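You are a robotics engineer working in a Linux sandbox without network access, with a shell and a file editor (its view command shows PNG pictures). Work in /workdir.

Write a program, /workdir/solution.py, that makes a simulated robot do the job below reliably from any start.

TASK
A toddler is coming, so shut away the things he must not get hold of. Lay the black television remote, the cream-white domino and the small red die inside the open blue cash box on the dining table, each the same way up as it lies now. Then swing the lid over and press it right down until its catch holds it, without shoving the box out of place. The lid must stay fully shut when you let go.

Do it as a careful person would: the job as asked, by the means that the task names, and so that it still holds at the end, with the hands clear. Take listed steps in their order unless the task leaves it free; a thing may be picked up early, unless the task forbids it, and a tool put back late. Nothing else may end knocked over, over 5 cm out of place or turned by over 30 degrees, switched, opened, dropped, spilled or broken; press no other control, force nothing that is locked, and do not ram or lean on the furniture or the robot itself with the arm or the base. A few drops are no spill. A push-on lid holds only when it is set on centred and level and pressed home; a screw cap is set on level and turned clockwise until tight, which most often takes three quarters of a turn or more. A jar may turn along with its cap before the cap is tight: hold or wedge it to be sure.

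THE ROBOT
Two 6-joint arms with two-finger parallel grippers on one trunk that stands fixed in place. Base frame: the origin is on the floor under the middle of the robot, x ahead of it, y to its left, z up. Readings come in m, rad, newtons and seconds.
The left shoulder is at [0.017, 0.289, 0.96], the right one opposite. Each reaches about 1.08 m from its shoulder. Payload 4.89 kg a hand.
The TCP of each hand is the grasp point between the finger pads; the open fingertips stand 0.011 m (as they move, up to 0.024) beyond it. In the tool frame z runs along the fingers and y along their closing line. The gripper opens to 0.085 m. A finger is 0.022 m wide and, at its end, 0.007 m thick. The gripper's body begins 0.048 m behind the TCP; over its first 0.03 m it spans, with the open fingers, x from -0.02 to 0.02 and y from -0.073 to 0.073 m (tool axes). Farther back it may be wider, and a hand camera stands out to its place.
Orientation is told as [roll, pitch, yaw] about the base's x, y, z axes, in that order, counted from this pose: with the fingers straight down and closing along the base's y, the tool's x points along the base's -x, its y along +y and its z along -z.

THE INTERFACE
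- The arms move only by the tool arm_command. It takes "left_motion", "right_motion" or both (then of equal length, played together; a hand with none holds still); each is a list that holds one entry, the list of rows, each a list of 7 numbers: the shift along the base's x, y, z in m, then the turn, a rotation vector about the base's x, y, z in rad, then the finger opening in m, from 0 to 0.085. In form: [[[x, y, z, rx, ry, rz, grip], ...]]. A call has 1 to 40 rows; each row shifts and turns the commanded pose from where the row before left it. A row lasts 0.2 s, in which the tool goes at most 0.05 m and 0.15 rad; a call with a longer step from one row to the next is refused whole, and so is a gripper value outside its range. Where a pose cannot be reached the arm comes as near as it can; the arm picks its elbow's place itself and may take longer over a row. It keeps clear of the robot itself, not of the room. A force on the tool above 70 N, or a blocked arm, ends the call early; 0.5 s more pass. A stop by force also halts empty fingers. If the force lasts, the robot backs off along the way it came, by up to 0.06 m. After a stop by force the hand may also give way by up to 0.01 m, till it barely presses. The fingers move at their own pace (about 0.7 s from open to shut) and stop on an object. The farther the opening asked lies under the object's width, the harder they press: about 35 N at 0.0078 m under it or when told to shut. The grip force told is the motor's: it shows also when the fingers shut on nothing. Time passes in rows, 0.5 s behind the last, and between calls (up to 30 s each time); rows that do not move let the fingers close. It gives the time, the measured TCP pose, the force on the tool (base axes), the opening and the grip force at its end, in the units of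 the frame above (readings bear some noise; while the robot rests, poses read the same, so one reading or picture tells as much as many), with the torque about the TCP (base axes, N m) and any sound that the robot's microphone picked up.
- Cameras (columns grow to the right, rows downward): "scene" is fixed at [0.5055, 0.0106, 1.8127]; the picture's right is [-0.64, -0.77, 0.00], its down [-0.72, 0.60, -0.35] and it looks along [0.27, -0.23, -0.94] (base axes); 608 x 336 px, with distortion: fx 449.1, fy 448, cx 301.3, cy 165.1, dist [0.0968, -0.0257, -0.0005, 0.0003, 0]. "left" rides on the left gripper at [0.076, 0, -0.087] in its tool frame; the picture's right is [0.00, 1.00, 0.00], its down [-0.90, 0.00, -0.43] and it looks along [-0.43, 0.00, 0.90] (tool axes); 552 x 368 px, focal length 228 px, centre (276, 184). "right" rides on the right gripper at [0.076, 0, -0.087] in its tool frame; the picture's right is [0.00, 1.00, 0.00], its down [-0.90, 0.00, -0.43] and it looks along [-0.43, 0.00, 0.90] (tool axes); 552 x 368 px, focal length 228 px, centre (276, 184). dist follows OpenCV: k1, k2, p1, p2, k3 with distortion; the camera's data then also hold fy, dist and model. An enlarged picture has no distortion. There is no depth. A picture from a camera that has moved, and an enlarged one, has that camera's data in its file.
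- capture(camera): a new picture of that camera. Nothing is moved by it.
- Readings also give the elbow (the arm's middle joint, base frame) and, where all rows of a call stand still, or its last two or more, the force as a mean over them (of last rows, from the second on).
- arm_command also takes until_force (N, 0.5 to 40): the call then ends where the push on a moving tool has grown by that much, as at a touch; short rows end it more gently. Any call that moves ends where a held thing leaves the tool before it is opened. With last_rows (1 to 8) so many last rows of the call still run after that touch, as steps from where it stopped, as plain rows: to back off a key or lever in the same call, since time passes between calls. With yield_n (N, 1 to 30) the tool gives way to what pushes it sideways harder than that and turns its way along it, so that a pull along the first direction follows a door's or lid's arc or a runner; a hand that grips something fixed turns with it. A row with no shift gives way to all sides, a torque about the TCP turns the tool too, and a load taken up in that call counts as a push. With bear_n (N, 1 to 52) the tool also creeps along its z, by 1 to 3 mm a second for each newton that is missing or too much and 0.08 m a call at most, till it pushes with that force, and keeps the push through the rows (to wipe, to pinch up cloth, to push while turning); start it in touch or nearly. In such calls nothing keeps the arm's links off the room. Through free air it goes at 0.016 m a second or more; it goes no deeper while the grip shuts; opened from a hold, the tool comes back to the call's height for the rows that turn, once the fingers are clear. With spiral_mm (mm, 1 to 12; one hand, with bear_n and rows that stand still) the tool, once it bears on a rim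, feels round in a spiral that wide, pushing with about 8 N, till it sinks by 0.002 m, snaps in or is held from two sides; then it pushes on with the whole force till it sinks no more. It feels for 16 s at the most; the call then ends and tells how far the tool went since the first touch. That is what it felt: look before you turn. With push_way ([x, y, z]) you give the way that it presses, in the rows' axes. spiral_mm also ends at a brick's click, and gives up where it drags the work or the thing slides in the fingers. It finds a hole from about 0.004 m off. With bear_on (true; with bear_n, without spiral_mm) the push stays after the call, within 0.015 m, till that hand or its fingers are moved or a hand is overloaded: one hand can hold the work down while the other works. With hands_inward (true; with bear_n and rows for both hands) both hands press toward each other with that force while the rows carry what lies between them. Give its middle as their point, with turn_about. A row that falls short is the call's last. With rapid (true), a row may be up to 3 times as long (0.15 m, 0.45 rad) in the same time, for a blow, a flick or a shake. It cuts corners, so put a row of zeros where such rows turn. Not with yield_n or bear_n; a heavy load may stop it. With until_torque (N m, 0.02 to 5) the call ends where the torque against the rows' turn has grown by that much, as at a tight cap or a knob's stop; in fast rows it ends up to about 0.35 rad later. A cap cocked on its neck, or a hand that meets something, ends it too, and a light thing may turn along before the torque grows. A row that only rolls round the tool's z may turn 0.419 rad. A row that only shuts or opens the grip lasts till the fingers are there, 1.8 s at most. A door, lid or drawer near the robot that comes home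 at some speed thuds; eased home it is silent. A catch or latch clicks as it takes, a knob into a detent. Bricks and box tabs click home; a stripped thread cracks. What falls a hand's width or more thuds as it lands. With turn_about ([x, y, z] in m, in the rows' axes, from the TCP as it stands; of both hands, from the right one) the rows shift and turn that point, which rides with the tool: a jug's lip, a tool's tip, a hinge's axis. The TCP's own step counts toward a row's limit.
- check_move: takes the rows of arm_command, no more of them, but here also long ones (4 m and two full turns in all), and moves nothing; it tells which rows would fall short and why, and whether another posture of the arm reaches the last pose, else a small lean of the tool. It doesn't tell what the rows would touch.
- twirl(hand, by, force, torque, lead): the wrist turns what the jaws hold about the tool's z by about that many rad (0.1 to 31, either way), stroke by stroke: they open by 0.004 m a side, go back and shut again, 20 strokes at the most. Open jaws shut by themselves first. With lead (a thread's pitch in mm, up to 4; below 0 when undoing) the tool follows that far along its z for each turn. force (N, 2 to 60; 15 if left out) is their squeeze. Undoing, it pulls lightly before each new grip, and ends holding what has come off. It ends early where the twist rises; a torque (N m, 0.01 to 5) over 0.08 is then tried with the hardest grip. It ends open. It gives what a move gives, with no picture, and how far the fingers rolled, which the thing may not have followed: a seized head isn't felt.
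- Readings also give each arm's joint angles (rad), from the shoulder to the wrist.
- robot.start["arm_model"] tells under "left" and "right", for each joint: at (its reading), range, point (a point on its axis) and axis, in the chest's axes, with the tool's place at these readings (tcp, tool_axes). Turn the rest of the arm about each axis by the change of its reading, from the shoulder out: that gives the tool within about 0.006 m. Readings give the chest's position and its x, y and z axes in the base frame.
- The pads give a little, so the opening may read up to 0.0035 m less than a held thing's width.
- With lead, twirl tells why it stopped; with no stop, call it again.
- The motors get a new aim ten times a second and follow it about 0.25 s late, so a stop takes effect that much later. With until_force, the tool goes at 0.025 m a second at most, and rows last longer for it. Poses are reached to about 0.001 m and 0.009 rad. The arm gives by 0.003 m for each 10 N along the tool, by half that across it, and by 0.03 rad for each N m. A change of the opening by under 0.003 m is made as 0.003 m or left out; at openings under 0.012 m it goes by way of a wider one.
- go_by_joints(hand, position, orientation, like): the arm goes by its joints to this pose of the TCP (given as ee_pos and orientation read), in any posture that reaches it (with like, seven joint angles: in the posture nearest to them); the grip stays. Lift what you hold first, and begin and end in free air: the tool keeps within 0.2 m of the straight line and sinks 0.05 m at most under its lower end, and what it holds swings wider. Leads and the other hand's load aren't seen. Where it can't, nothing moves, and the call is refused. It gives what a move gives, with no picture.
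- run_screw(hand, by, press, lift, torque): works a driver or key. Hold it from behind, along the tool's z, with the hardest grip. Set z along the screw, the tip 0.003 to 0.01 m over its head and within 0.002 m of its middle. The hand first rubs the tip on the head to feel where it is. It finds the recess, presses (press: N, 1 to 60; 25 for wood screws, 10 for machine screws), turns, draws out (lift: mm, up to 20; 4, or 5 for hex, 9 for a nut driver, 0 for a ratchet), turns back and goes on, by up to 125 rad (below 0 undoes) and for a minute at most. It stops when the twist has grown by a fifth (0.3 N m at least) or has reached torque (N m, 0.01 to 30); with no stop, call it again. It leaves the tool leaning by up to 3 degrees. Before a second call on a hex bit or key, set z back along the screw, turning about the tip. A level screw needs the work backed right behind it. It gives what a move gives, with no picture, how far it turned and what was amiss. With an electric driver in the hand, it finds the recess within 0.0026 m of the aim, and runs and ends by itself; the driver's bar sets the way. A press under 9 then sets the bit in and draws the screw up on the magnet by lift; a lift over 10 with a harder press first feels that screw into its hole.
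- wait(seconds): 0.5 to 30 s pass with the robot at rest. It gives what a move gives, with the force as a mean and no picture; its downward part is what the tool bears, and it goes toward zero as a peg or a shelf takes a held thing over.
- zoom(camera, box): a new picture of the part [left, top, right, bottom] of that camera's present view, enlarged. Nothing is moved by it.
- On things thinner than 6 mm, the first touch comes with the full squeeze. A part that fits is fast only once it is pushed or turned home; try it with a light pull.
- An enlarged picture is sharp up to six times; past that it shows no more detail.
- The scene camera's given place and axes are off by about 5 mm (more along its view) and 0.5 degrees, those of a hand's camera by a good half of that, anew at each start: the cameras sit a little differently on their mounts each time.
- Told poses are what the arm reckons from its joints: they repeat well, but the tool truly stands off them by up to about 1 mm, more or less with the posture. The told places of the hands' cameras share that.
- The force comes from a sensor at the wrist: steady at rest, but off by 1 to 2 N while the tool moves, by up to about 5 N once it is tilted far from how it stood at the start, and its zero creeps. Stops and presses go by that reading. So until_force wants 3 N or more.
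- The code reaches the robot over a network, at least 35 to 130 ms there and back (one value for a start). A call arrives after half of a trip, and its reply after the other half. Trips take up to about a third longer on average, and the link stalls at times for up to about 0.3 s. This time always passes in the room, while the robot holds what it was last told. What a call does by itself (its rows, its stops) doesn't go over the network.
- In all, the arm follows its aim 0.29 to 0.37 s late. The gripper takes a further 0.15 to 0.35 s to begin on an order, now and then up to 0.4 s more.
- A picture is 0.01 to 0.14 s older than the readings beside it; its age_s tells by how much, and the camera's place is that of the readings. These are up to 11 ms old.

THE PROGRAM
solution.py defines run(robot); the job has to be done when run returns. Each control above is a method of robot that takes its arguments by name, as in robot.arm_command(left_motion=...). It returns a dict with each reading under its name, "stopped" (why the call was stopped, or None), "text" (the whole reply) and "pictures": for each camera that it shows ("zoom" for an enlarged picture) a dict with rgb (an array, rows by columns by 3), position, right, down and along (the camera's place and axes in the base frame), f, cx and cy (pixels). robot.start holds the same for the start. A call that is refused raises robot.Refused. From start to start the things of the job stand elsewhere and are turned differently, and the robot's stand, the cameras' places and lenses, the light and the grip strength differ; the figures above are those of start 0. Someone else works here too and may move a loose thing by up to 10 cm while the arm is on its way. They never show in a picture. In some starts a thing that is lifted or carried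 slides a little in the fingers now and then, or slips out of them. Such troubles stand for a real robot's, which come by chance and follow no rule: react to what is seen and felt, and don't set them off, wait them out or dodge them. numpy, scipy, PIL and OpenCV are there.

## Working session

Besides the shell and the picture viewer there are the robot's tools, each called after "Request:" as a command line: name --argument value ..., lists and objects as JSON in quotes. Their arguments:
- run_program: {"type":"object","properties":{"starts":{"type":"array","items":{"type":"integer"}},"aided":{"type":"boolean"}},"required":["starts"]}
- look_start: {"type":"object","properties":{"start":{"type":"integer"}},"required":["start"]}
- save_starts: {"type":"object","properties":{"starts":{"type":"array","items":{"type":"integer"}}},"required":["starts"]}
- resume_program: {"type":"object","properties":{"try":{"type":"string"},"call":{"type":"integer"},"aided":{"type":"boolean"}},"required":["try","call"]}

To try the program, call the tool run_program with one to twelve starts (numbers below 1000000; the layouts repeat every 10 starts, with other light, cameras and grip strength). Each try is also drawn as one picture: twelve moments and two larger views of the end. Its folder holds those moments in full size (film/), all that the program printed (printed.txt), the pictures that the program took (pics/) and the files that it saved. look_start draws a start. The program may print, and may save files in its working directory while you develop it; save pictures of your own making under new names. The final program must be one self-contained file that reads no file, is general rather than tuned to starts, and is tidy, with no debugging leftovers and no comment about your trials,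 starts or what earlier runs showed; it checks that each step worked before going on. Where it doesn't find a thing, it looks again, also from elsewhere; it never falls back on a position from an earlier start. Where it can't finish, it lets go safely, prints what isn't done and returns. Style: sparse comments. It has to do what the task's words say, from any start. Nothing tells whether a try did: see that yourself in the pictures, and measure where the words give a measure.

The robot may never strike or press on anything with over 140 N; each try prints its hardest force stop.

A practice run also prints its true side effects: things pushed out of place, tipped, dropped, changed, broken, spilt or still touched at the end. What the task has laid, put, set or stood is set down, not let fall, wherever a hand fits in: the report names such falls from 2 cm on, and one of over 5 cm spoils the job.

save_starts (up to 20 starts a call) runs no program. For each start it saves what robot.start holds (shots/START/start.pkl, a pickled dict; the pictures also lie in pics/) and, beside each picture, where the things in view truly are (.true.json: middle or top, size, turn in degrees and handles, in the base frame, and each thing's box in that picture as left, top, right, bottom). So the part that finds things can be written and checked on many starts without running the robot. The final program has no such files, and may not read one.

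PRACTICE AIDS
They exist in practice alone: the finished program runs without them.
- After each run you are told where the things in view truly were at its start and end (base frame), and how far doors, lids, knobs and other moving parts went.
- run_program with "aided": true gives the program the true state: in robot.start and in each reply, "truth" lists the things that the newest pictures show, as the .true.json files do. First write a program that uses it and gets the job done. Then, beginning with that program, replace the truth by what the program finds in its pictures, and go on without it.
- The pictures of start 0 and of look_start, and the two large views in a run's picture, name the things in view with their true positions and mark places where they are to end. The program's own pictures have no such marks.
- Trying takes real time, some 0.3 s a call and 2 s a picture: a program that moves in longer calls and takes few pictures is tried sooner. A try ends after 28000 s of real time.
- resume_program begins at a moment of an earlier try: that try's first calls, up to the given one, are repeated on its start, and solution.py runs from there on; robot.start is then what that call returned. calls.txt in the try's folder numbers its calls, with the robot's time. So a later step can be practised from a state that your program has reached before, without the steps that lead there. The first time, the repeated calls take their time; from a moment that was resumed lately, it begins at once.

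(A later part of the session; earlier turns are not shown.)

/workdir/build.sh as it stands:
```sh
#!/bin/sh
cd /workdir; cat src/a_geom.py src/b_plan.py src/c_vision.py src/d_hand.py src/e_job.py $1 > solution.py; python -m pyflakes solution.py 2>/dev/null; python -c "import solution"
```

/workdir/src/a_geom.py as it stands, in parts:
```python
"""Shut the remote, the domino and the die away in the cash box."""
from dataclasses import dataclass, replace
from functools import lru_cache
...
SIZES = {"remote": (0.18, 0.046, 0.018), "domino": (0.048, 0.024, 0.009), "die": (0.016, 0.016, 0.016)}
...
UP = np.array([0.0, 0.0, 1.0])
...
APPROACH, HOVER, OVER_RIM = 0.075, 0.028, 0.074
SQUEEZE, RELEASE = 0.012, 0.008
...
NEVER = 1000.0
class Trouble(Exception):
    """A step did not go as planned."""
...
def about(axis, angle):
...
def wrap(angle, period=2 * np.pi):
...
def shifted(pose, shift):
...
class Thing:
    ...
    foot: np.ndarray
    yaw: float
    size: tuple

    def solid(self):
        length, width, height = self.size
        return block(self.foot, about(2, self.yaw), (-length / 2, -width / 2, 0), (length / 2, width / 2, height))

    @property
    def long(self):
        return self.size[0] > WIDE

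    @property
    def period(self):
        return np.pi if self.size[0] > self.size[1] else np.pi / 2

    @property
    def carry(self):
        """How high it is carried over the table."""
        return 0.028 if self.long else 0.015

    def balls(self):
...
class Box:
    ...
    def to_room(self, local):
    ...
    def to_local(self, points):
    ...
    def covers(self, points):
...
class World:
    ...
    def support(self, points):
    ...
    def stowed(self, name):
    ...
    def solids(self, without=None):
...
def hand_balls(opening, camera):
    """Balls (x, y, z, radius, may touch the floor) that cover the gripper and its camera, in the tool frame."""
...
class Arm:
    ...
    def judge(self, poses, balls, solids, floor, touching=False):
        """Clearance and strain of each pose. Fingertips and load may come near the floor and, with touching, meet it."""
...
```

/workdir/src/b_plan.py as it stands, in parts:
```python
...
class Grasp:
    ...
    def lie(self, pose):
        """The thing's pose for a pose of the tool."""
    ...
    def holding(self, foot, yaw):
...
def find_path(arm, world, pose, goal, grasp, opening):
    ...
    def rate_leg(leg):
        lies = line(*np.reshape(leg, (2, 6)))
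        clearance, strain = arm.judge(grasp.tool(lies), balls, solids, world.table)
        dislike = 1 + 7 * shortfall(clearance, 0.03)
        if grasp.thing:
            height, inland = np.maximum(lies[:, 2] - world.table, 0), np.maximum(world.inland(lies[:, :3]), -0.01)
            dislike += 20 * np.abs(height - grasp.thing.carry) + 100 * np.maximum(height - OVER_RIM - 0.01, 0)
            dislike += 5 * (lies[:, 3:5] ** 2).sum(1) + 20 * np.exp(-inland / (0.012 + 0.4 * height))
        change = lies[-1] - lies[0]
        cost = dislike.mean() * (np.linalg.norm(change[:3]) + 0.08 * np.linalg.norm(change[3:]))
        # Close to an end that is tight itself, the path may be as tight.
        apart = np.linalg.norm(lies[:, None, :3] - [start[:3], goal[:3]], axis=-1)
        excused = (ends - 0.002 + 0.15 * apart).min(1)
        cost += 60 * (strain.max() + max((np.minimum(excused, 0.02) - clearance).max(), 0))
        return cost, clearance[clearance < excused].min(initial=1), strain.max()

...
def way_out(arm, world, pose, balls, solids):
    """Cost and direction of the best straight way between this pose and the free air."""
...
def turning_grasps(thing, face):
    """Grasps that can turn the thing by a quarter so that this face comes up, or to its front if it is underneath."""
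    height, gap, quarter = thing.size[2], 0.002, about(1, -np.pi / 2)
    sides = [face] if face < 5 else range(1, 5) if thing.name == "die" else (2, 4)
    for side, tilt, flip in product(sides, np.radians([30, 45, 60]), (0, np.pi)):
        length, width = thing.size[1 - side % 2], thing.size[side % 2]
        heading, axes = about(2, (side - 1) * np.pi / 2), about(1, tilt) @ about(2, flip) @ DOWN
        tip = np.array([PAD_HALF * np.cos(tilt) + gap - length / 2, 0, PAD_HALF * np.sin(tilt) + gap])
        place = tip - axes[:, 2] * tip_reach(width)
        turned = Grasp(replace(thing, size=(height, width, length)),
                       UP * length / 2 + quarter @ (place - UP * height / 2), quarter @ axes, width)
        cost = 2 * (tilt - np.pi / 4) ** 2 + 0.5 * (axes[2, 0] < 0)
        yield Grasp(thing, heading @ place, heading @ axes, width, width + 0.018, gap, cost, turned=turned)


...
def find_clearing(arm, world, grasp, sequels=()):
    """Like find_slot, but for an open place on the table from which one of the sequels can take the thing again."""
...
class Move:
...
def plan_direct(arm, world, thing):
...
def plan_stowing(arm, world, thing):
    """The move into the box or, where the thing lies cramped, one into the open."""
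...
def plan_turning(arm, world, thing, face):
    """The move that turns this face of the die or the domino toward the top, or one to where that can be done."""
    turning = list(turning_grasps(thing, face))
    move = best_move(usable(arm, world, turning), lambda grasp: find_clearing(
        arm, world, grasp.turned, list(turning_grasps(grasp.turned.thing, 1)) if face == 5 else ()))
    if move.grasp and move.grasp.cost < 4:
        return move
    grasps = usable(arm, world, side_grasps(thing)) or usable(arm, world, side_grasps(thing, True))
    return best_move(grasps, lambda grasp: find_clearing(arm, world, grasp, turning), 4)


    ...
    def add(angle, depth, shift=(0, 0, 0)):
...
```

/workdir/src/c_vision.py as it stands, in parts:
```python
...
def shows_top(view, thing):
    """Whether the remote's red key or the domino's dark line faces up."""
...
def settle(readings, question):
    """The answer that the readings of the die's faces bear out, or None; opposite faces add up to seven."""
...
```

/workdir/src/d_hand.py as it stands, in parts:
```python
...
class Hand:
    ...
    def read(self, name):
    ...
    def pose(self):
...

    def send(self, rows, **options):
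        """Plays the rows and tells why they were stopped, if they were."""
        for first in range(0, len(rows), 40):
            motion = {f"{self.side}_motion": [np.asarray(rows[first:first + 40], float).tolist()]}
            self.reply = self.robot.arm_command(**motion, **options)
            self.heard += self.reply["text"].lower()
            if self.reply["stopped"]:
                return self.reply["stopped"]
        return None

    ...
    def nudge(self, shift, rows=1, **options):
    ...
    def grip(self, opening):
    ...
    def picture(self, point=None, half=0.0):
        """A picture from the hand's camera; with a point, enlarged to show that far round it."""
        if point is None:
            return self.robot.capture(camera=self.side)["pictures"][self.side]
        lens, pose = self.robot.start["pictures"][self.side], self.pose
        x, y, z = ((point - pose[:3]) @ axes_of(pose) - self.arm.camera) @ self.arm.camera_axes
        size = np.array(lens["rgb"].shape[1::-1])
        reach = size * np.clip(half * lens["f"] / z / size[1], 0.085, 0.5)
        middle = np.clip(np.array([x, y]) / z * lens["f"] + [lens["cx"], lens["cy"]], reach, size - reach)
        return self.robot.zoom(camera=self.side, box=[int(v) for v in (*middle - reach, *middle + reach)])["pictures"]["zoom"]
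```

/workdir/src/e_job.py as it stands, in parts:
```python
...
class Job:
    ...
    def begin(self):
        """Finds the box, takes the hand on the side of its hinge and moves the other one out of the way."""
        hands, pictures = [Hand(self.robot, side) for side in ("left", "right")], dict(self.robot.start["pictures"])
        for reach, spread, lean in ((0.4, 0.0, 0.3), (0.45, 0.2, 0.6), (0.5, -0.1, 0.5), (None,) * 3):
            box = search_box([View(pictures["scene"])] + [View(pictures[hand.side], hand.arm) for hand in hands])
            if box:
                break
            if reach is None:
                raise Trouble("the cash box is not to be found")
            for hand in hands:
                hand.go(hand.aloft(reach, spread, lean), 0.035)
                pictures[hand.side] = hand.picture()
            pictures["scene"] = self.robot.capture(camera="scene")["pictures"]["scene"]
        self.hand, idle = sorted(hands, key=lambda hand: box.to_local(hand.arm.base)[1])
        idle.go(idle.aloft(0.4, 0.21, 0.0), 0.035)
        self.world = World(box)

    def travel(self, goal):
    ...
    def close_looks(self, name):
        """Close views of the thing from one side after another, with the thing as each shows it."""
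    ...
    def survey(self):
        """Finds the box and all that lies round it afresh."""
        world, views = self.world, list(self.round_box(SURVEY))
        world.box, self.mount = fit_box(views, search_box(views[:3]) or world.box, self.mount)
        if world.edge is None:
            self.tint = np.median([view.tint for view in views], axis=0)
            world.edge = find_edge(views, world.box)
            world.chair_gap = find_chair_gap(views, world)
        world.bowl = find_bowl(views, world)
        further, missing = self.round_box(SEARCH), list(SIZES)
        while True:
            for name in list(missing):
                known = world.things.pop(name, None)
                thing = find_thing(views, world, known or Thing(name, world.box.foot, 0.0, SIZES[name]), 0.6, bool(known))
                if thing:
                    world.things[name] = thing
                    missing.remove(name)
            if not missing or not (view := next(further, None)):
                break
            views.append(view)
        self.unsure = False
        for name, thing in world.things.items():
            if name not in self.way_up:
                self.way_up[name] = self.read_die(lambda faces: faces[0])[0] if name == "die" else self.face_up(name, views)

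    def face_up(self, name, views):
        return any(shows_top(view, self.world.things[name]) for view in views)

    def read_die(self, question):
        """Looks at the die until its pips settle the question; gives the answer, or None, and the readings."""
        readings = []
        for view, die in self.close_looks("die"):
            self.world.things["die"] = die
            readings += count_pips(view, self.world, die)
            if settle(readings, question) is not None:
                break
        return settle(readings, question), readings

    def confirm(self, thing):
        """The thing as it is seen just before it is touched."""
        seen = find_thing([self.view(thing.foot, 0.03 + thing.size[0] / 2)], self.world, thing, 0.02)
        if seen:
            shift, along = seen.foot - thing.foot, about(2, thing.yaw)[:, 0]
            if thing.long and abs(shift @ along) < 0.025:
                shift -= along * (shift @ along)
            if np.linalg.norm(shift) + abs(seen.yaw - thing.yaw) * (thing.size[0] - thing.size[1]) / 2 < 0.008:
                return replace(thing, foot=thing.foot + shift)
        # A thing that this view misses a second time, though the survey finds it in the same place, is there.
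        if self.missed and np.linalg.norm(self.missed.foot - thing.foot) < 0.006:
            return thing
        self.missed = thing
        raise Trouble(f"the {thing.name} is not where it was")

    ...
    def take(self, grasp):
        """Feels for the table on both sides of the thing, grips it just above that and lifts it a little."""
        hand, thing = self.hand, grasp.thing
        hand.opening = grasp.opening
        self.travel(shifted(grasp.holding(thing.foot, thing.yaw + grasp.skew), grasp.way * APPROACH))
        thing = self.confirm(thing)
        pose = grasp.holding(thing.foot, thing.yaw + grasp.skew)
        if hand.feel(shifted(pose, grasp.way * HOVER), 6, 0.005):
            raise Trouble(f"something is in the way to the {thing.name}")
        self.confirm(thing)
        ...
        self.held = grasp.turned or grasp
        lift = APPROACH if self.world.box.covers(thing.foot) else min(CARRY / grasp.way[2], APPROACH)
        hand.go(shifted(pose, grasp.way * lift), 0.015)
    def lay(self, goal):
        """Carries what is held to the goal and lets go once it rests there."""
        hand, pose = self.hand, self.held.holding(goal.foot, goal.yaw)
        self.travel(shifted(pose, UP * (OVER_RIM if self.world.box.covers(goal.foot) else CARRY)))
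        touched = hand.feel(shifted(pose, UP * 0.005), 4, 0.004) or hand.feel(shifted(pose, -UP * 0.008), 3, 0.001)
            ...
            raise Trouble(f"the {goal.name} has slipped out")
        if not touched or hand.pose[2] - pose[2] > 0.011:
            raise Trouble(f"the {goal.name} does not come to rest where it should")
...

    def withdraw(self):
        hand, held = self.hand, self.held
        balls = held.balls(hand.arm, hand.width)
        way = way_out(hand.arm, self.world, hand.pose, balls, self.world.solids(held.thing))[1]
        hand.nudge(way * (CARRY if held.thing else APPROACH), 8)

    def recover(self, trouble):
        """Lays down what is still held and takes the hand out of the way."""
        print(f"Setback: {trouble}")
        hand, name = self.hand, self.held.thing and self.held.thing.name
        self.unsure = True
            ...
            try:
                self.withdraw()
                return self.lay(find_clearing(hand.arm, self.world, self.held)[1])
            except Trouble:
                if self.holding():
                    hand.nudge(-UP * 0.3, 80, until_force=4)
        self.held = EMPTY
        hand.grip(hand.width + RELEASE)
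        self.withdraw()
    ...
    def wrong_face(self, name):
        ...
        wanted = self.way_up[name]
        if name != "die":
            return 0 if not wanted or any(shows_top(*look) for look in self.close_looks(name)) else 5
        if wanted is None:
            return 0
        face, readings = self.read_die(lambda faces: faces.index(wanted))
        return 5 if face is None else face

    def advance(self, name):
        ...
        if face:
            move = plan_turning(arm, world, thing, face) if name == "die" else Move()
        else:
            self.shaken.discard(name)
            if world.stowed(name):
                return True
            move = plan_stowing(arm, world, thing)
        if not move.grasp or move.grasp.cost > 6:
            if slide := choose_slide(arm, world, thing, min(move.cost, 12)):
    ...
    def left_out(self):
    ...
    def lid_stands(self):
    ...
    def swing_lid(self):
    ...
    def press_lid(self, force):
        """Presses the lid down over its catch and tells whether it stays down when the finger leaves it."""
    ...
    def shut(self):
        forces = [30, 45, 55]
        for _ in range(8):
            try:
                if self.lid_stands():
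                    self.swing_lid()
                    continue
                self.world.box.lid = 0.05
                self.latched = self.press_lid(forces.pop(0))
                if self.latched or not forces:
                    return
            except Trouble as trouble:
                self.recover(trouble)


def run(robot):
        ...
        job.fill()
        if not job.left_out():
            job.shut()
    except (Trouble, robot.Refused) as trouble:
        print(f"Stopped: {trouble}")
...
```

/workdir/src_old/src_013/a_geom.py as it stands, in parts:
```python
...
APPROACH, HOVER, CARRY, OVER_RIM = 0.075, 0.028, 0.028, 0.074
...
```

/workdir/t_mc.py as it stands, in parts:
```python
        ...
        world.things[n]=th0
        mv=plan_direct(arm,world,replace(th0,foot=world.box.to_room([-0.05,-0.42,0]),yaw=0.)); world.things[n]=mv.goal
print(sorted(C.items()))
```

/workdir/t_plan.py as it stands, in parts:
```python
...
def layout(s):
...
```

```bash
cd /workdir && python - <<'E'
def sub(path, pairs):
    s=open(path).read()
    for a,b in pairs:
        assert s.count(a)==1,(path,a,s.count(a))
        s=s.replace(a,b)
    open(path,'w').write(s)
sub('src/a_geom.py',[("from dataclasses import","from contextlib import suppress\nfrom dataclasses import")])
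sub('src/b_plan.py',[
("cost += 60 * (strain.max()","cost += 150 * (strain.max()"),
('''or to its front if it is underneath."""
    height, gap, quarter = thing.size[2], 0.002, about(1, -np.pi / 2)
''','''or, from underneath, becomes face 4."""
    height, gap, quarter = thing.size[2], 0.002, about(2, -np.pi / 2) @ about(1, -np.pi / 2)
'''),
("size=(height, width, length)","size=(width, height, length)"),
("turning_grasps(grasp.turned.thing, 1)","turning_grasps(grasp.turned.thing, 4)"),
])
sub('src/d_hand.py',[
('''    def send(self, rows''','''    def call(self, control, **arguments):
        try:
            return getattr(self.robot, control)(**arguments)
        except self.robot.Refused as refusal:
            raise Trouble(f"{control} was refused: {refusal}") from None

    def send(self, rows'''),
("self.robot.arm_command(**motion, **options)",'self.call("arm_command", **motion, **options)'),
('self.robot.capture(camera=self.side)','self.call("capture", camera=self.side)'),
('self.robot.zoom(camera=self.side, box=[int(v) for v in (*middle - reach, *middle + reach)])["pictures"]["zoom"]',
 'self.call("zoom", camera=self.side, box=[int(v) for v in (*middle - reach, *middle + reach)])["pictures"]["zoom"]'),
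])
sub('src/e_job.py',[
('self.read_die(lambda faces: faces[0])[0] if name == "die" else self.face_up(name, views)',
 '''(self.read_die(lambda faces: faces[0]) if name == "die"
                                     else any(shows_top(view, thing) for view in views))'''),
('''    def face_up(self, name, views):
        return any(shows_top(view, self.world.things[name]) for view in views)

''',''),
('gives the answer, or None, and the readings."""','gives the answer, or None."""'),
('''            if settle(readings, question) is not None:
                break
        return settle(readings, question), readings
''','''            if (answer := settle(readings, question)) is not None:
                return answer
        return None
'''),
('''        """The thing as it is seen just before it is touched."""
''','''        """The thing as it is seen just before it is touched."""
        if thing.on_edge:
            return thing
'''),
("min(CARRY / grasp.way[2], APPROACH)","min(thing.carry / grasp.way[2], APPROACH)"),
("(OVER_RIM if self.world.box.covers(goal.foot) else CARRY)","(OVER_RIM if self.world.box.covers(goal.foot) else goal.carry)"),
("hand.pose[2] - pose[2] > 0.011","hand.pose[2] - pose[2] > 0.015"),
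('''    def withdraw(self):
        hand, held = self.hand, self.held
        balls = held.balls(hand.arm, hand.width)
        way = way_out(hand.arm, self.world, hand.pose, balls, self.world.solids(held.thing))[1]
        hand.nudge(way * (CARRY if held.thing else APPROACH), 8)
''','''    def withdraw(self):
        """Backs the hand straight out; with a load, only as far as to carry it."""
        hand, held, world, distance = self.hand, self.held, self.world, APPROACH
        way = way_out(hand.arm, world, hand.pose, held.balls(hand.arm, hand.width), world.solids(held.thing))[1]
        if held.thing:
            foot = held.lie(hand.pose)[:3]
            height = world.support(foot) + (OVER_RIM if world.box.covers(foot) else held.thing.carry)
            distance = np.clip((height - foot[2]) / way[2], 0, APPROACH)
        hand.nudge(way * distance, 8)
'''),
('''            try:
                self.withdraw()
                return self.lay(find_clearing(hand.arm, self.world, self.held)[1])
            except Trouble:
                if self.holding():
                    hand.nudge(-UP * 0.3, 80, until_force=4)
''','''            with suppress(Trouble):
                self.withdraw()
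                cost, goal = find_clearing(hand.arm, self.world, self.held)
                if cost < NEVER:
                    return self.lay(goal)
        if self.holding():
            hand.nudge(-UP * 0.3, 80, until_force=4)
'''),
('''        if name != "die":
            return 0 if not wanted or any(shows_top(*look) for look in self.close_looks(name)) else 5
        if wanted is None:
            return 0
        face, readings = self.read_die(lambda faces: faces.index(wanted))
        return 5 if face is None else face
''','''        if not wanted:
            return 0
        if self.world.things[name].on_edge:
            return 4
        if name != "die":
            return 0 if any(shows_top(*look) for look in self.close_looks(name)) else 5
        face = self.read_die(lambda faces: faces.index(wanted))
        return 5 if face is None else face
'''),
('''            move = plan_turning(arm, world, thing, face) if name == "die" else Move()
        else:
            self.shaken.discard(name)
            if world.stowed(name):
                return True
            move = plan_stowing(arm, world, thing)
''','''            move = Move() if thing.long else plan_turning(arm, world, thing, face)
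        else:
            self.shaken.discard(name)
            move = (plan_direct if world.stowed(name) else plan_stowing)(arm, world, thing)
            # What has dropped into the box is laid down afresh, if the hand can get at it.
            if world.stowed(name) and move.cost > 8:
                return True
'''),
('''        forces = [30, 45, 55]
        for _ in range(8):
            try:
                if self.lid_stands():
                    self.swing_lid()
                    continue
                self.world.box.lid = 0.05
                self.latched = self.press_lid(forces.pop(0))
                if self.latched or not forces:
                    return
''','''        forces = [30, 45, 55]
        for _ in range(8):
            try:
                if self.lid_stands():
                    if self.unsure:
                        self.survey()
                    self.swing_lid()
                    continue
                self.world.box.lid = 0.05
                self.latched = self.press_lid(forces[0])
                del forces[0]
                if self.latched or not forces:
                    return
'''),
('''        if not job.left_out():
            job.shut()
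    except (Trouble, robot.Refused) as trouble:''','''        if all(map(job.world.stowed, SIZES)):
            job.shut()
    except Trouble as trouble:'''),
('pictures["scene"] = self.robot.capture(camera="scene")["pictures"]["scene"]','pictures["scene"] = hands[0].call("capture", camera="scene")["pictures"]["scene"]'),
])
sub('src/a_geom.py',[('''    @property
    def period(self):''','''    @property
    def on_edge(self):
        return self.size[2] > self.size[1]

    @property
    def period(self):''')])
E
grep -n CARRY src/[a-e]_*.py; ./build.sh src/dev3.py; (python t_mc.py 0 > a.txt 2>&1 & python t_mc.py 1 > b.txt 2>&1; wait); cat a.txt b.txt
```

```text
0 remote 1 [ 0.042 -0.214] 88 aside 4.8 8.2 c 0.012 slide [-0.05 -0.05  0.  ]
2 domino 0 [ 0.063 -0.172] -87 none None 1000.0 c None slide [-0.07 -0.07  0.  ]
2 domino 3 [ 0.101 -0.19 ] -76 aside 9.6 10.2 c 0.002 slide None
4 remote 4 [ 0.008 -0.225] -21 aside 2.1 5.1 c 0.013 slide [-0.05 -0.05  0.  ]
4 domino 2 [-0.069 -0.118] -33 none None 1000.0 c None slide [-0.  -0.1  0. ]
[(('die', 'aside'), 2), (('die', 'direct'), 23), (('domino', 'aside'), 4), (('domino', 'direct'), 19), (('domino', 'none'), 2), (('remote', 'aside'), 2), (('remote', 'direct'), 23)]
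1 domino 1 [ 0.073 -0.161] -88 none None 1000.0 c None slide [-0.07 -0.07  0.  ]
1 die 2 [-0.048 -0.122] 34 aside 7.5 8.5 c 0.006 slide [-0.  -0.1  0. ]
Traceback (most recent call last):
  File "/workdir/t_mc.py", line 11, in <module>
    world.things[n]=th; mv=plan_stowing(arm,world,th)
                           ~~~~~~~~~~~~^^^^^^^^^^^^^^
  File "src/b_plan.py", line 275, in plan_stowing
    direct = plan_direct(arm, world, thing)
  File "src/b_plan.py", line 270, in plan_direct
    return best_move(usable(arm, world, side_grasps(thing)), lambda grasp: find_slot(arm, world, grasp), 100)
                     ~~~~~~^^^^^^^^^^^^^^^^^^^^^^^^^^^^^^^^
  File "src/b_plan.py", line 186, in usable
    cost, way = way_out(arm, world, pose, grasp.balls(arm, grasp.opening), world.solids(grasp.thing))
                                                                           ~~~~~~~~~~~~^^^^^^^^^^^^^
  File "src/a_geom.py", line 215, in solids
    things = [thing.solid() for thing in self.things.values() if not without or thing.name != without.name]
                                                                                ^^^^^^^^^^
AttributeError: 'NoneType' object has no attribute 'name'
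```

```bash
cd /workdir && cat > t_5.py <<'E'
from t_plan import *
rng=np.random.default_rng(int(sys.argv[1]))
for s in ((0,1,6) if sys.argv[1]=='0' else (1,4,6)):
  arm,world=layout(s); print('box',world.box.foot)
  for k in range(4):
    world.things={}; out=[]
    for n in SIZES:
        th=Thing(n,world.box.to_room([-0.06,-0.36,0]),rng.uniform(0,3.14),SIZES[n]); world.things[n]=th
        mv=plan_stowing(arm,world,th)
        if mv.grasp and not world.box.covers(mv.goal.foot):
            out.append('(aside)'); world.things[n]=mv.goal; mv=plan_stowing(arm,world,mv.goal)
        if not mv.grasp: out.append(n+' NONE'); world.things.pop(n); continue
        g=mv.grasp; goal=g.holding(mv.goal.foot,mv.goal.yaw); B=hand_balls(g.width+.008,arm.camera)
        c=arm.judge(goal[None],B,world.solids(th),.794,True)[0][0]
        out.append('%s %s y%d w%d %s c%.3f cost %.1f'%(n[:3],world.box.to_local(mv.goal.foot)[:2].round(3),np.degrees(wrap(mv.goal.yaw,np.pi)),g.width*1e3,np.degrees(goal[3:]).round(),c,mv.cost-g.cost))
        world.things[n]=replace(mv.goal,foot=mv.goal.foot+rng.normal(size=3)*[0.004,0.002,0],yaw=mv.goal.yaw+rng.normal()*0.025)
    print(' | '.join(out),flush=True)
E
(python t_5.py 0 > a.txt 2>&1 & python t_5.py 1 > b.txt 2>&1; wait); cat a.txt b.txt
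```

```text
box [ 0.88 -0.08  0.79]
rem [-0.014 -0.006] y0 w46 [ -0. -30.  -0.] c0.014 cost 0.3 | dom [-0.046  0.044] y0 w48 [-10.   0. -90.] c0.010 cost 1.2 | die [-0.062 -0.055] y0 w16 [-40.   0.  89.] c0.010 cost 0.9
rem [-0.014 -0.006] y0 w46 [  0. -30.   0.] c0.014 cost 0.3 | dom [-0.05   0.044] y0 w48 [-10.  -0.  90.] c0.010 cost 0.9 | die [-0.056 -0.057] y-89 w16 [-40.  -1.  91.] c0.008 cost 1.6
rem [-0.014 -0.006] y0 w46 [ -0. -30.  -0.] c0.014 cost 0.3 | dom [-0.05   0.044] y0 w48 [-10.   0. -90.] c0.011 cost 0.9 | die [-0.058 -0.056] y89 w16 [-40.   0.  90.] c0.009 cost 1.3
rem [-0.014 -0.006] y0 w46 [ -0. -30.  -0.] c0.014 cost 0.3 | dom [-0.048  0.044] y0 w48 [-10.  -0. -89.] c0.010 cost 1.4 | die [-0.059 -0.055] y1 w16 [-40.  -1.  92.] c0.010 cost 0.9
box [ 0.88 -0.03  0.79]
rem [-0.013 -0.005] y0 w46 [  0. -35.   0.] c0.015 cost 0.2 | dom [-0.055  0.045] y8 w48 [-10.  -1.  98.] c0.005 cost 4.1 | die [-0.059 -0.053] y-82 w16 [-40.  -6.  98.] c0.008 cost 1.6
rem [-0.011 -0.005] y0 w46 [ -0. -30.  -0.] c0.015 cost 0.2 | dom [-0.055  0.045] y8 w48 [-10.  -1.  99.] c0.005 cost 3.6 | die [-0.06  -0.054] y6 w16 [-40.  -5.  97.] c0.007 cost 2.0
rem [-0.011 -0.005] y0 w46 [  0. -30.   0.] c0.015 cost 0.2 | dom [-0.054  0.045] y8 w48 [-10.  -1. -81.] c0.005 cost 3.3 | die [-0.062 -0.055] y6 w16 [-40.  -4.  96.] c0.007 cost 2.2
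rem [-0.011 -0.005] y0 w46 [ -0. -30.  -0.] c0.015 cost 0.2 | dom [-0.054  0.044] y7 w48 [-10.  -1. -82.] c0.005 cost 3.7 | die [-0.055 -0.055] y8 w16 [-45.  -6.  98.] c0.008 cost 1.7
box [ 0.93 -0.13  0.79]
rem [-0.011 -0.005] y0 w46 [ -0. -30.  -0.] c0.015 cost 0.2 | dom [-0.051  0.043] y5 w48 [-10.  -1. -84.] c0.008 cost 2.2 | die [-0.058 -0.056] y-88 w16 [-40.  -1.  91.] c0.010 cost 1.1
rem [-0.011 -0.005] y0 w46 [ -0. -30.  -0.] c0.015 cost 0.2 | dom [-0.051  0.043] y5 w48 [-10.  -1. -85.] c0.008 cost 2.2 | die [-0.06  -0.055] y-88 w16 [-40.  -1.  91.] c0.010 cost 0.9
rem [-0.011 -0.005] y0 w46 [ -0. -30.  -0.] c0.015 cost 0.2 | dom [-0.051  0.043] y4 w48 [-10.  -1. -85.] c0.009 cost 1.8 | die [-0.062 -0.056] y0 w16 [-40.  -0.  90.] c0.009 cost 1.3
rem [-0.011 -0.005] y0 w46 [ -0. -30.  -0.] c0.015 cost 0.2 | dom [-0.05   0.042] y5 w48 [-10.  -1. -85.] c0.009 cost 1.4 | die [-0.063 -0.057] y1 w16 [-40.  -1.  91.] c0.008 cost 1.8
box [ 0.88 -0.03  0.79]
rem [-0.013 -0.005] y0 w46 [  0. -35.   0.] c0.015 cost 0.2 | dom [-0.056  0.045] y7 w48 [-10.  -1. -83.] c0.004 cost 3.7 | die [-0.078 -0.055] y58 w16 [ -13.    8. -121.] c0.004 cost 3.5
rem [-0.013 -0.005] y0 w46 [  0. -35.   0.] c0.015 cost 0.2 | dom [-0.055  0.045] y7 w48 [-10.  -1. -82.] c0.004 cost 3.7 | die [-0.062 -0.054] y-84 w16 [-40.  -4.  96.] c0.007 cost 2.1
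rem [-0.011 -0.005] y0 w46 [  0. -30.   0.] c0.015 cost 0.2 | dom [-0.055  0.045] y8 w48 [-10.  -1. -82.] c0.005 cost 3.4 | die [-0.06  -0.055] y7 w16 [-40.  -5.  97.] c0.006 cost 2.3
rem [-0.013 -0.005] y0 w46 [  0. -35.   0.] c0.015 cost 0.2 | dom [-0.054  0.045] y8 w48 [-10.  -1. -81.] c0.005 cost 3.1 | die [-0.061 -0.055] y6 w16 [-40.  -4.  96.] c0.006 cost 2.3
box [ 0.88 -0.03  0.79]
rem [-0.011 -0.005] y0 w46 [  0. -30.   0.] c0.015 cost 0.2 | dom [-0.064  0.046] y-89 w24 [-10.  -0. -90.] c0.009 cost 3.3 | die [-0.022  0.05 ] y43 w16 [  28.  -29. -137.] c0.008 cost 1.9
rem [-0.013 -0.006] y0 w46 [  0. -35.   0.] c0.014 cost 0.2 | dom [-0.064  0.046] y89 w24 [-10.   0.  90.] c0.009 cost 3.1 | die [-0.022  0.05 ] y-45 w16 [  28.  -28. -135.] c0.008 cost 1.6
rem [-0.013 -0.006] y0 w46 [  0. -35.   0.] c0.014 cost 0.2 | dom [-0.054  0.045] y8 w48 [-10.  -1.  99.] c0.005 cost 3.1 | die [-0.062 -0.056] y-83 w16 [-40.  -5.  97.] c0.007 cost 2.2
rem [-0.013 -0.006] y0 w46 [  0. -35.   0.] c0.014 cost 0.2 | dom [-0.064  0.046] y89 w24 [-10.   0.  90.] c0.009 cost 2.9 | die [-0.02  0.05] y45 w16 [  29.  -28. -134.] c0.008 cost 1.6
box [ 0.93 -0.13  0.79]
rem [-0.011 -0.005] y0 w46 [ -0. -30.  -0.] c0.015 cost 0.2 | dom [-0.05   0.041] y5 w48 [-10.  -1. -84.] c0.010 cost 1.0 | die [-0.003  0.049] y41 w16 [  26.  -30. -139.] c0.008 cost 1.6
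rem [-0.011 -0.005] y0 w46 [  0. -30.   0.] c0.015 cost 0.2 | dom [-0.051  0.043] y5 w48 [-10.  -1. -85.] c0.009 cost 2.0 | die [-0.066 -0.054] y89 w16 [-35.   0.  89.] c0.008 cost 1.6
rem [-0.011 -0.005] y0 w46 [  0. -30.   0.] c0.015 cost 0.2 | dom [-0.051  0.043] y4 w48 [-10.  -1.  95.] c0.009 cost 1.8 | die [-0.065 -0.055] y1 w16 [-35.  -1.  91.] c0.008 cost 1.7
rem [-0.011 -0.005] y0 w46 [  0. -30.   0.] c0.015 cost 0.2 | dom [-0.051  0.043] y4 w48 [-10.  -1. -85.] c0.009 cost 2.2 | die [-0.052 -0.055] y3 w16 [-40.  -2.  93.] c0.009 cost 1.1
```

```bash
cd /workdir && python - <<'E'
s=open('t_mc.py').read()
s=s.replace("mv=plan_direct(arm,world,replace(th0,foot=world.box.to_room([-0.05,-0.42,0]),yaw=0.)); world.things[n]=mv.goal","world.things[n]=replace(th0,foot=world.box.to_room({'remote':[-0.011,-0.005,0.004],'domino':[-0.052,0.044,0.004],'die':[-0.06,-0.055,0.004]}[n]),yaw=0.)")
open('t_mc.py','w').write(s)
E
cat > src/dev5.py <<'E'


# development only: forced mishaps, chosen by the environment file
import os
_lay, _wrong = Job.lay, Job.wrong_face
MODE = MODE_HERE
state = dict(n=0)
def lay(self, goal):
    hand = self.hand
    if self.world.box.covers(goal.foot) and (MODE, goal.name) in (("drop", "die"), ("drop", "domino"), ("drop", "remote")) and goal.name not in state:
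        state[goal.name] = 1
        pose = self.held.holding(goal.foot, goal.yaw)
        self.travel(shifted(pose, UP * OVER_RIM))
        hand.grip(hand.width + 0.012); hand.grip(self.held.width - SQUEEZE)
        raise Trouble("forced drop")
    return _lay(self, goal)
def wrong_face(self, name):
    if MODE == "flip" and name == "domino" and state["n"] == 0:
        state["n"] = 1
        return 5
    return _wrong(self, name)
_begin = Job.begin
def begin(self):
    _begin(self)
    if MODE == "flip": self.shaken.add("domino")
Job.lay, Job.wrong_face, Job.begin = lay, wrong_face, begin
E
sed 's/MODE_HERE/"flip"/' src/dev5.py > /tmp/d5.py; ./build.sh "/tmp/d5.py src/dev3.py"; (python t_mc.py 1 > b.txt 2>&1 &) ; echo ok
```

```text
ok
```

Request:
run_program --starts '[4,8]'

```text
start 4: the program ran to its end; ended at 556 s after 188 calls; force stops 0; side effects: none; picture: runs/014_start4/film.png
truly, at the start (base frame, m): television remote middle [0.849, -0.306, 0.799], turned 153.0 degrees; cash box top [0.88, -0.03, 0.794], turned 180.0 degrees; domino middle [0.741, -0.186, 0.794], turned 146.0 degrees; dice middle [0.934, -0.401, 0.798], turned -179.0 degrees; cash box lid middle [0.88, -0.16, 0.924], turned to 105.0 degrees (shut 0.0, open 105.0)
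truly, at the end (base frame, m): television remote middle [0.871, -0.035, 0.803], turned -180.0 degrees; cash box top [0.88, -0.03, 0.794], turned -180.0 degrees; domino middle [0.825, 0.014, 0.798], turned -174.0 degrees; dice middle [0.82, -0.082, 0.802], turned 7.0 degrees; cash box lid middle [0.88, -0.028, 0.866], turned to -0.0 degrees (shut 0.0, open 105.0); television remote channel down key middle [0.869, -0.035, 0.814], slid to -0.0 (shut 0.0, open 0.002); television remote volume key middle [0.902, -0.035, 0.814], slid to -0.0 (shut 0.0, open 0.002); television remote channel up key middle [0.836, -0.035, 0.814], slid to -0.0 (shut 0.0, open 0.002); cash box middle [0.88, -0.03, 0.816], turned -180.0 degrees; television remote power key middle [0.803, -0.035, 0.814], slid to -0.0 (shut 0.0, open 0.002); glass bowl middle [1.11, -0.26, 0.874], turned 180.0 degrees
truly, parts that move: cash box lid turns from 0 (shut) to 105 (open) degrees: 105 at the start, -0 to 105 on the way, -0 at the end; television remote power key slides from 0 (shut) to 2 (open) mm: -0 at the start, -0 to -0 on the way, -0 at the end; television remote channel up key slides from 0 (shut) to 2 (open) mm: -0 at the start, -0 to -0 on the way, -0 at the end; television remote channel down key slides from 0 (shut) to 2 (open) mm: -0 at the start, -0 to -0 on the way, -0 at the end; television remote volume key slides from 0 (shut) to 2 (open) mm: -0 at the start, -0 to -0 on the way, -0 at the end
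Done: all three things are in the box and its lid is latched.
calls 188 clock 556.0

start 8: the program ran to its end; ended at 1216 s after 433 calls; force stops 0; side effects: none; picture: runs/014_start8/film.png
truly, at the start (base frame, m): television remote middle [0.908, -0.4, 0.799], turned -80.0 degrees; cash box top [0.88, -0.08, 0.794], turned 180.0 degrees; domino middle [0.785, -0.354, 0.794], turned 102.0 degrees; dice middle [0.7, -0.351, 0.798], turned 26.0 degrees; cash box lid middle [0.88, -0.21, 0.924], turned to 105.0 degrees (shut 0.0, open 105.0)
truly, at the end (base frame, m): television remote middle [0.866, -0.087, 0.803], turned 180.0 degrees; cash box top [0.88, -0.08, 0.794], turned 180.0 degrees; domino middle [0.826, -0.134, 0.798], turned 1.0 degrees; dice middle [0.82, -0.039, 0.802], turned -89.0 degrees; cash box lid middle [0.88, -0.078, 0.866], turned to -0.0 degrees (shut 0.0, open 105.0); television remote channel down key middle [0.864, -0.087, 0.814], slid to -0.0 (shut 0.0, open 0.002); television remote volume key middle [0.897, -0.087, 0.814], slid to -0.0 (shut 0.0, open 0.002); television remote channel up key middle [0.831, -0.087, 0.814], slid to -0.0 (shut 0.0, open 0.002); cash box middle [0.88, -0.08, 0.816], turned 180.0 degrees; television remote power key middle [0.798, -0.086, 0.814], slid to -0.0 (shut 0.0, open 0.002); glass bowl middle [1.11, -0.31, 0.874], turned 180.0 degrees
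truly, parts that move: cash box lid turns from 0 (shut) to 105 (open) degrees: 105 at the start, -0 to 105 on the way, -0 at the end; television remote volume key slides from 0 (shut) to 2 (open) mm: -0 at the start, -0 to -0 on the way, -0 at the end; television remote channel down key slides from 0 (shut) to 2 (open) mm: -0 at the start, -0 to -0 on the way, -0 at the end; television remote channel up key slides from 0 (shut) to 2 (open) mm: -0 at the start, -0 to -0 on the way, -0 at the end; television remote power key slides from 0 (shut) to 2 (open) mm: -0 at the start, -0 to -0 on the way, -0 at the end
Setback: stopped in row 4 (right hand): the held thing left the tool; the commanded pose is now the measured one
Setback: stopped in row 10 (right hand): the held thing left the tool; the commanded pose is now the measured one
Setback: the die is not where it was
Setback: stopped in row 9 (right hand): the held thing left the tool; the commanded pose is now the measured one
Setback: stopped in row 9 (right hand): the held thing left the tool; the commanded pose is now the measured one
Setback: stopped in row 11 (right hand): the held thing left the tool; the commanded pose is now the measured one
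Setback: stopped in row 10 (right hand): the held thing left the tool; the commanded pose is now the measured one
Setback: stopped in row 16 (right hand): the held thing left the tool; the commanded pose is now the measured one
Setback: stopped in row 21 (right hand): the held thing left the tool; the commanded pose is now the measured one
Done: all three things are in the box and its lid is latched.
calls 433 clock 1215.4
```

```bash
cd /workdir && grep -v "confirm" runs/014_start8/events.txt | sed 's/the commanded pose is now the measured one//' | cut -c1-215; cat b.txt
```

```text
 16    41 read_die -> 1
 16    41 survey -> [ 0.8796 -0.0799  0.788 ] 6.284 lid 104.6 bowl [ 1.1116 -0.3119  0.788 ] | ['remote [ 0.9074 -0.3995  0.788 ] -80', 'domino [ 0.7849 -0.3543  0.788 ] -78', 'die [ 0.6998 -0.3514  0.788 ] 26'] {'r
 16    41 take remote [ 0.9074 -0.3995  0.788 ] -80 w0.046 o0.064 cost 1.1 skew 0.0 turn False pose [ 0.9111 -0.4203  0.816   0.5158  0.0902  1.7439]
 22    58    touch [-0.3188  0.1598  9.9371] (4, 0.001) [-0.1 -1.   0.8]
 25    62 recover stopped in row 4 (right hand): the held thing left the tool;  pose [ 0.9137 -0.4282  0.8435  0.5128  0.0977  1.7469] width 0.0343
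 40    96 survey -> [ 0.8804 -0.08    0.7878] 6.281 lid 104.9 bowl [ 1.1044 -0.32    0.7878] | ['remote [ 0.9104 -0.4073  0.7878] -79', 'domino [ 0.7849 -0.3545  0.7878] -78', 'die [ 0.6997 -0.3511  0.7878] 28'] {'r
 42   104 wrong_face -> 0
 42   104 take remote [ 0.9104 -0.4073  0.7878] -79 w0.046 o0.064 cost 1.1 skew 0.0 turn False pose [ 0.9146 -0.4279  0.8158  0.5133  0.1035  1.7697]
 48   120    touch [ 0.0724  0.0741 10.2296] (4, 0.001) [-0.9 -1.   0.8]
 51   125 take -> 0.046
 51   125 lay remote [ 0.8662 -0.0865  0.7918] 540
 58   159    touch [ 0.7729  0.431  10.4227] (3, 0.001) [-1.  -0.4  2.3]
 61   163 lay -> 
 63   166 check_box -> ['domino [ 0.7849 -0.3545  0.7878] -78', 'die [ 0.6997 -0.3511  0.7878] 28', 'remote [ 0.8644 -0.0864  0.7918] 539']
 63   166 wrong_face -> 5
 63   166 take domino [ 0.7849 -0.3545  0.7878] -78 w0.048 o0.066 cost 0.8 skew 0.0 turn True pose [ 0.7748 -0.3566  0.8139  0.1052 -0.5129  0.2022]
 71   183    touch [-0.3426 -0.3029 10.1859] (4, 0.001) [-0.2 -0.5  1.6]
 74   187 take -> 0.048
 74   187 lay domino [ 0.8204 -0.47    0.7878] 195
 79   212    touch [-0.4568  0.4973 10.0517] (3, 0.001) [-0.4 -2.4  0.3]
 82   217 lay -> 
 82   217 wrong_face -> 4
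 82   217 take domino [ 0.8204 -0.47    0.7878] 195 w0.048 o0.066 cost 0.7 skew 0.0 turn True pose [ 0.8158 -0.4528  0.8139 -0.5058 -0.1355 -1.309 ]
 86   230    touch [ 0.2432 -0.2695 10.5859] (4, 0.001) [-0.7  1.2  0.4]
 89   234 take -> 0.048
 89   234 lay domino [ 0.8204 -0.47    0.7878] 195
 92   243    touch [-0.1157  0.2529  8.3517] (3, 0.001) [-1.  -2.3  0.8]
 95   248 lay -> 
121   324 wrong_face -> 5
121   324 take domino [ 0.8204 -0.47    0.7878] 195 w0.048 o0.066 cost 0.6 skew 0.0 turn True pose [ 0.824  -0.4837  0.81    1.0115  0.271  -1.309 ]
127   339    touch [ 0.3269  0.0072 10.4038] (4, 0.001) [-0.7 -1.9  0.7]
130   343 take -> 0.048
130   343 lay domino [ 0.8204 -0.47    0.7878] 120
135   369    touch [ 0.2401 -0.4034  9.3047] (3, 0.001) [-0.4 -0.8  0.9]
138   374 lay -> 
138   374 wrong_face -> 4
138   374 take domino [ 0.8204 -0.47    0.7878] 120 w0.048 o0.066 cost 0.9 skew 0.0 turn True pose [ 0.8358 -0.4611  0.8139 -0.2618  0.4534 -2.618 ]
143   394    touch [-0.1581  0.1153 10.1859] (4, 0.001) [-1.   1.2  0.1]
146   398 take -> 0.048
146   398 lay domino [ 0.8204 -0.47    0.7878] 195
150   421    touch [-0.1157  0.7529 10.8517] (3, 0.001) [-0.6 -1.7  0.2]
153   426 lay -> 
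155   432 wrong_face -> 0
155   432 take domino [ 0.8204 -0.47    0.7878] 195 w0.048 o0.066 cost 0.1 skew 0.0 turn False pose [ 0.8199 -0.4681  0.8127 -0.1686 -0.0452 -1.309 ]
161   447    touch [-0.087   0.9931 10.2845] (4, 0.001) [-0.2  0.8  1. ]
164   452 take -> 0.048
164   452 lay domino [ 0.8317 -0.0354  0.7918] 540
165   466 recover stopped in row 10 (right hand): the held thing left the tool;  pose [ 0.76   -0.3602  0.8412 -0.0974 -0.2299 -0.8888] width 0.0363
181   500 survey -> [ 0.8802 -0.0799  0.7883] -0.001 lid 104.8 bowl [ 1.1042 -0.3119  0.7883] | ['remote [ 0.8649 -0.0867  0.7923] 539', 'domino [ 0.7929 -0.4153  0.7883] 30', 'die [ 0.7    -0.3511  0.7883] 28'] {'r
181   500 take die [ 0.7    -0.3511  0.7883] 28 w0.016 o0.034 cost 0.0 skew 0.0 turn False pose [ 0.7024 -0.3498  0.8175 -0.0811  0.1546  0.4831]
185   512 recover the die is not where it was pose [ 0.7053 -0.3499  0.8449 -0.081   0.1551  0.481 ] width 0.0343
200   543 survey -> [ 0.8803 -0.0799  0.7881] -0.001 lid 104.8 bowl [ 1.1043 -0.3199  0.7881] | ['remote [ 0.865  -0.0868  0.7921] 540', 'domino [ 0.7928 -0.4149  0.7881] 29', 'die [ 0.6983 -0.445   0.7881] 17'] {'r
200   543 take die [ 0.6983 -0.445   0.7881] 17 w0.016 o0.034 cost 0.2 skew 0.0 turn False pose [ 0.7009 -0.4442  0.8173 -0.0512  0.1669  0.2975]
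206   559    touch [0.1932 0.2605 9.8208] (4, 0.001) [-0.5  0.2  0.6]
209   563 take -> 0.016
209   563 lay die [ 0.8192 -0.038   0.7921] 90
212   583 recover stopped in row 9 (right hand): the held thing left the tool;  pose [ 0.7104 -0.2365  0.8339 -0.1209 -0.3779  1.1938] width 0.0035
228   618 survey -> [ 0.8802 -0.0801  0.788 ] -0.000 lid 104.8 bowl [ 1.1042 -0.3201  0.788 ] | ['remote [ 0.8648 -0.0868  0.792 ] 540', 'domino [ 0.7925 -0.4147  0.788 ] 29', 'die [ 0.7392 -0.2871  0.788 ] 28'] {'r
230   625 read_die -> 0
230   625 wrong_face -> 0
230   625 take die [ 0.7387 -0.2873  0.788 ] 32 w0.016 o0.034 cost 0.1 skew 0.0 turn False pose [ 0.7364 -0.2888  0.8172  0.0932 -0.1476  0.5633]
236   636    touch [-0.4797  0.231  10.0282] (4, 0.001) [-0.2 -0.2  1.1]
239   641 take -> 0.016
239   641 lay die [ 0.8196 -0.0382  0.792 ] 271
244   669    touch [ 0.3619 -0.6237  9.8693] (3, 0.001) [-0.7  0.5  0.7]
247   674 lay -> 
249   679 check_box -> ['domino [ 0.7925 -0.4147  0.788 ] 29', 'remote [ 0.8647 -0.0861  0.792 ] 539', 'die [ 0.8205 -0.0379  0.792 ] 271']
253   687 wrong_face -> 0
253   687 take domino [ 0.7925 -0.4147  0.788 ] 29 w0.048 o0.066 cost 0.8 skew 0.0 turn False pose [ 0.7961 -0.4212  0.8128  0.6874  0.3799 -1.066 ]
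259   702    touch [0.5707 0.5702 9.9344] (4, 0.001) [-1.1 -1.6  0.4]
262   707 take -> 0.048
262   707 lay domino [ 0.8296 -0.1362  0.792 ] 180
263   721 recover stopped in row 9 (right hand): the held thing left the tool;  pose [ 0.7963 -0.4278  0.8285  0.5527  0.5454 -0.737 ] width 0.0359
278   753 survey -> [ 0.8802 -0.08    0.7881] 0.000 lid 104.8 bowl [ 1.1042 -0.32    0.7881] | ['remote [ 0.865  -0.087   0.7921] 540', 'domino [ 0.7952 -0.4275  0.7881] 29', 'die [ 0.8209 -0.0386  0.7921] 275'] {'r
280   761 wrong_face -> 0
280   761 take domino [ 0.7952 -0.4275  0.7881] 29 w0.048 o0.066 cost 0.8 skew 0.0 turn False pose [ 0.7987 -0.434   0.8128  0.6889  0.3771 -1.07  ]
286   776    touch [-0.2732  0.2293 10.1215] (4, 0.001) [-0.6 -1.3  0.7]
289   780 take -> 0.048
289   780 lay domino [ 0.8297 -0.1366  0.7921] 180
292   804 recover stopped in row 11 (right hand): the held thing left the tool;  pose [ 0.6917 -0.2583  0.8321 -0.6879 -0.3642  1.5557] width 0.0363
308   841 survey -> [ 0.8801 -0.0801  0.7881] -0.001 lid 104.8 bowl [ 1.1041 -0.3121  0.7881] | ['remote [ 0.8652 -0.0873  0.7921] 540', 'domino [ 0.7257 -0.31    0.7881] 11', 'die [ 0.8209 -0.0385  0.7921] 273'] {'
310   849 wrong_face -> 0
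310   849 take domino [ 0.7257 -0.31    0.7881] 11 w0.048 o0.066 cost 0.8 skew 0.0 turn False pose [ 0.7271 -0.3173  0.8129  0.7719  0.1452 -1.3849]
316   865    touch [ 0.8338 -0.0821  9.9541] (4, 0.001) [-0.9 -2.2  0.6]
319   870 take -> 0.048
319   870 lay domino [ 0.829  -0.1372  0.7921] 180
322   893 recover stopped in row 10 (right hand): the held thing left the tool;  pose [ 0.7052 -0.262   0.8368 -0.3498 -0.5193  1.6675] width 0.0359
338   931 survey -> [ 0.8803 -0.0801  0.7879] -0.002 lid 104.8 bowl [ 1.1043 -0.3201  0.7879] | ['remote [ 0.8649 -0.0872  0.7919] 540', 'domino [ 0.7379 -0.2808  0.7879] -10', 'die [ 0.8207 -0.0387  0.7919] 279'] {
340   938 wrong_face -> 0
340   938 take domino [ 0.7379 -0.2808  0.7879] -10 w0.048 o0.066 cost 0.9 skew 0.0 turn False pose [ 0.7367 -0.2882  0.8127  0.7743 -0.1313 -1.7388]
346   955    touch [ 0.6355 -0.1261 10.1731] (4, 0.001) [-0.4 -1.8  0.9]
349   960 take -> 0.048
349   960 lay domino [ 0.8296 -0.1372  0.7919] 180
350   975 recover stopped in row 16 (right hand): the held thing left the tool;  pose [ 0.7371 -0.3026  0.8297  0.7723  0.3817 -0.8729] width 0.0363
366  1012 survey -> [ 0.8802 -0.0801  0.7879] 6.282 lid 104.8 bowl [ 1.1042 -0.3121  0.7879] | ['remote [ 0.8652 -0.0868  0.7919] 539', 'domino [ 0.7381 -0.2919  0.7879] 18', 'die [ 0.8211 -0.0391  0.7919] 273'] {'r
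368  1019 wrong_face -> 0
368  1019 take domino [ 0.7381 -0.2919  0.7879] 18 w0.048 o0.066 cost 0.8 skew 0.0 turn False pose [ 0.7404 -0.299   0.8127  0.7481  0.2391 -1.2614]
374  1034    touch [-0.1361  0.2201 10.0882] (4, 0.001) [-0.3 -1.8  1.1]
377  1039 take -> 0.048
377  1039 lay domino [ 0.8288 -0.1371  0.7919] 539
378  1055 recover stopped in row 21 (right hand): the held thing left the tool;  pose [ 0.7679 -0.3522  0.8313  0.0191  0.7175  0.283 ] width 0.0363
394  1088 survey -> [ 0.8804 -0.0802  0.7879] -0.002 lid 104.9 bowl [ 1.1044 -0.3202  0.7879] | ['remote [ 0.865  -0.0873  0.7919] 540', 'domino [ 0.7595 -0.3343  0.7879] 78', 'die [ 0.8214 -0.039   0.7919] 269'] {'
396  1096 wrong_face -> 0
396  1096 take domino [ 0.7595 -0.3343  0.7879] 78 w0.048 o0.066 cost 0.6 skew 0.0 turn False pose [ 0.7657 -0.3356  0.8132  0.1419  0.6836 -0.2046]
402  1109    touch [ 0.1349  0.2399 10.1819] (4, 0.001) [-0.9  0.2  0.4]
405  1113 take -> 0.048
405  1113 lay domino [ 0.8265 -0.1346  0.7919] 181
412  1148    touch [ 0.1315 -0.1021 10.791 ] (3, 0.001) [-0.9  1.7  0.3]
415  1152 lay -> 
417  1160 check_box -> ['remote [ 0.8646 -0.0864  0.7919] 539', 'domino [ 0.826  -0.1332  0.7919] 180', 'die [ 0.8204 -0.0383  0.7919] 267']
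419  1165 lid_stands -> True
426  1191 lid_stands -> False
429  1204    touch [ 0.2841  0.1397 10.5804] (3,) [-0.7  0.1  0.8]
432  1213    touch [-0.2159 -0.0603 10.4804] (3,) [-0.6  0.1  1.7]
433  1215 press_lid -> True
### 422 arm_command heard: click
1 domino 1 [ 0.073 -0.161] -88 none None 1000.0 c None slide [-0.07 -0.07  0.  ]
1 die 2 [-0.048 -0.122] 34 aside 7.5 8.5 c 0.006 slide [-0.  -0.1  0. ]
7 domino 4 [ 0.072 -0.147] 29 none None 1000.0 c None slide None
9 remote 4 [-0.014 -0.338] -81 direct 5.9 6.2 c 0.019 slide [-0.05  0.05  0.  ]
9 domino 2 [ 0.099 -0.155] 82 none None 1000.0 c None slide None
9 domino 3 [ 0.07  -0.116] 80 none None 1000.0 c None slide None
9 domino 4 [ 0.081 -0.143] 68 none None 1000.0 c None slide [-0.03 -0.06  0.  ]
[(('die', 'aside'), 1), (('die', 'direct'), 24), (('domino', 'aside'), 6), (('domino', 'direct'), 14), (('domino', 'none'), 5), (('remote', 'aside'), 2), (('remote', 'direct'), 23)]
```

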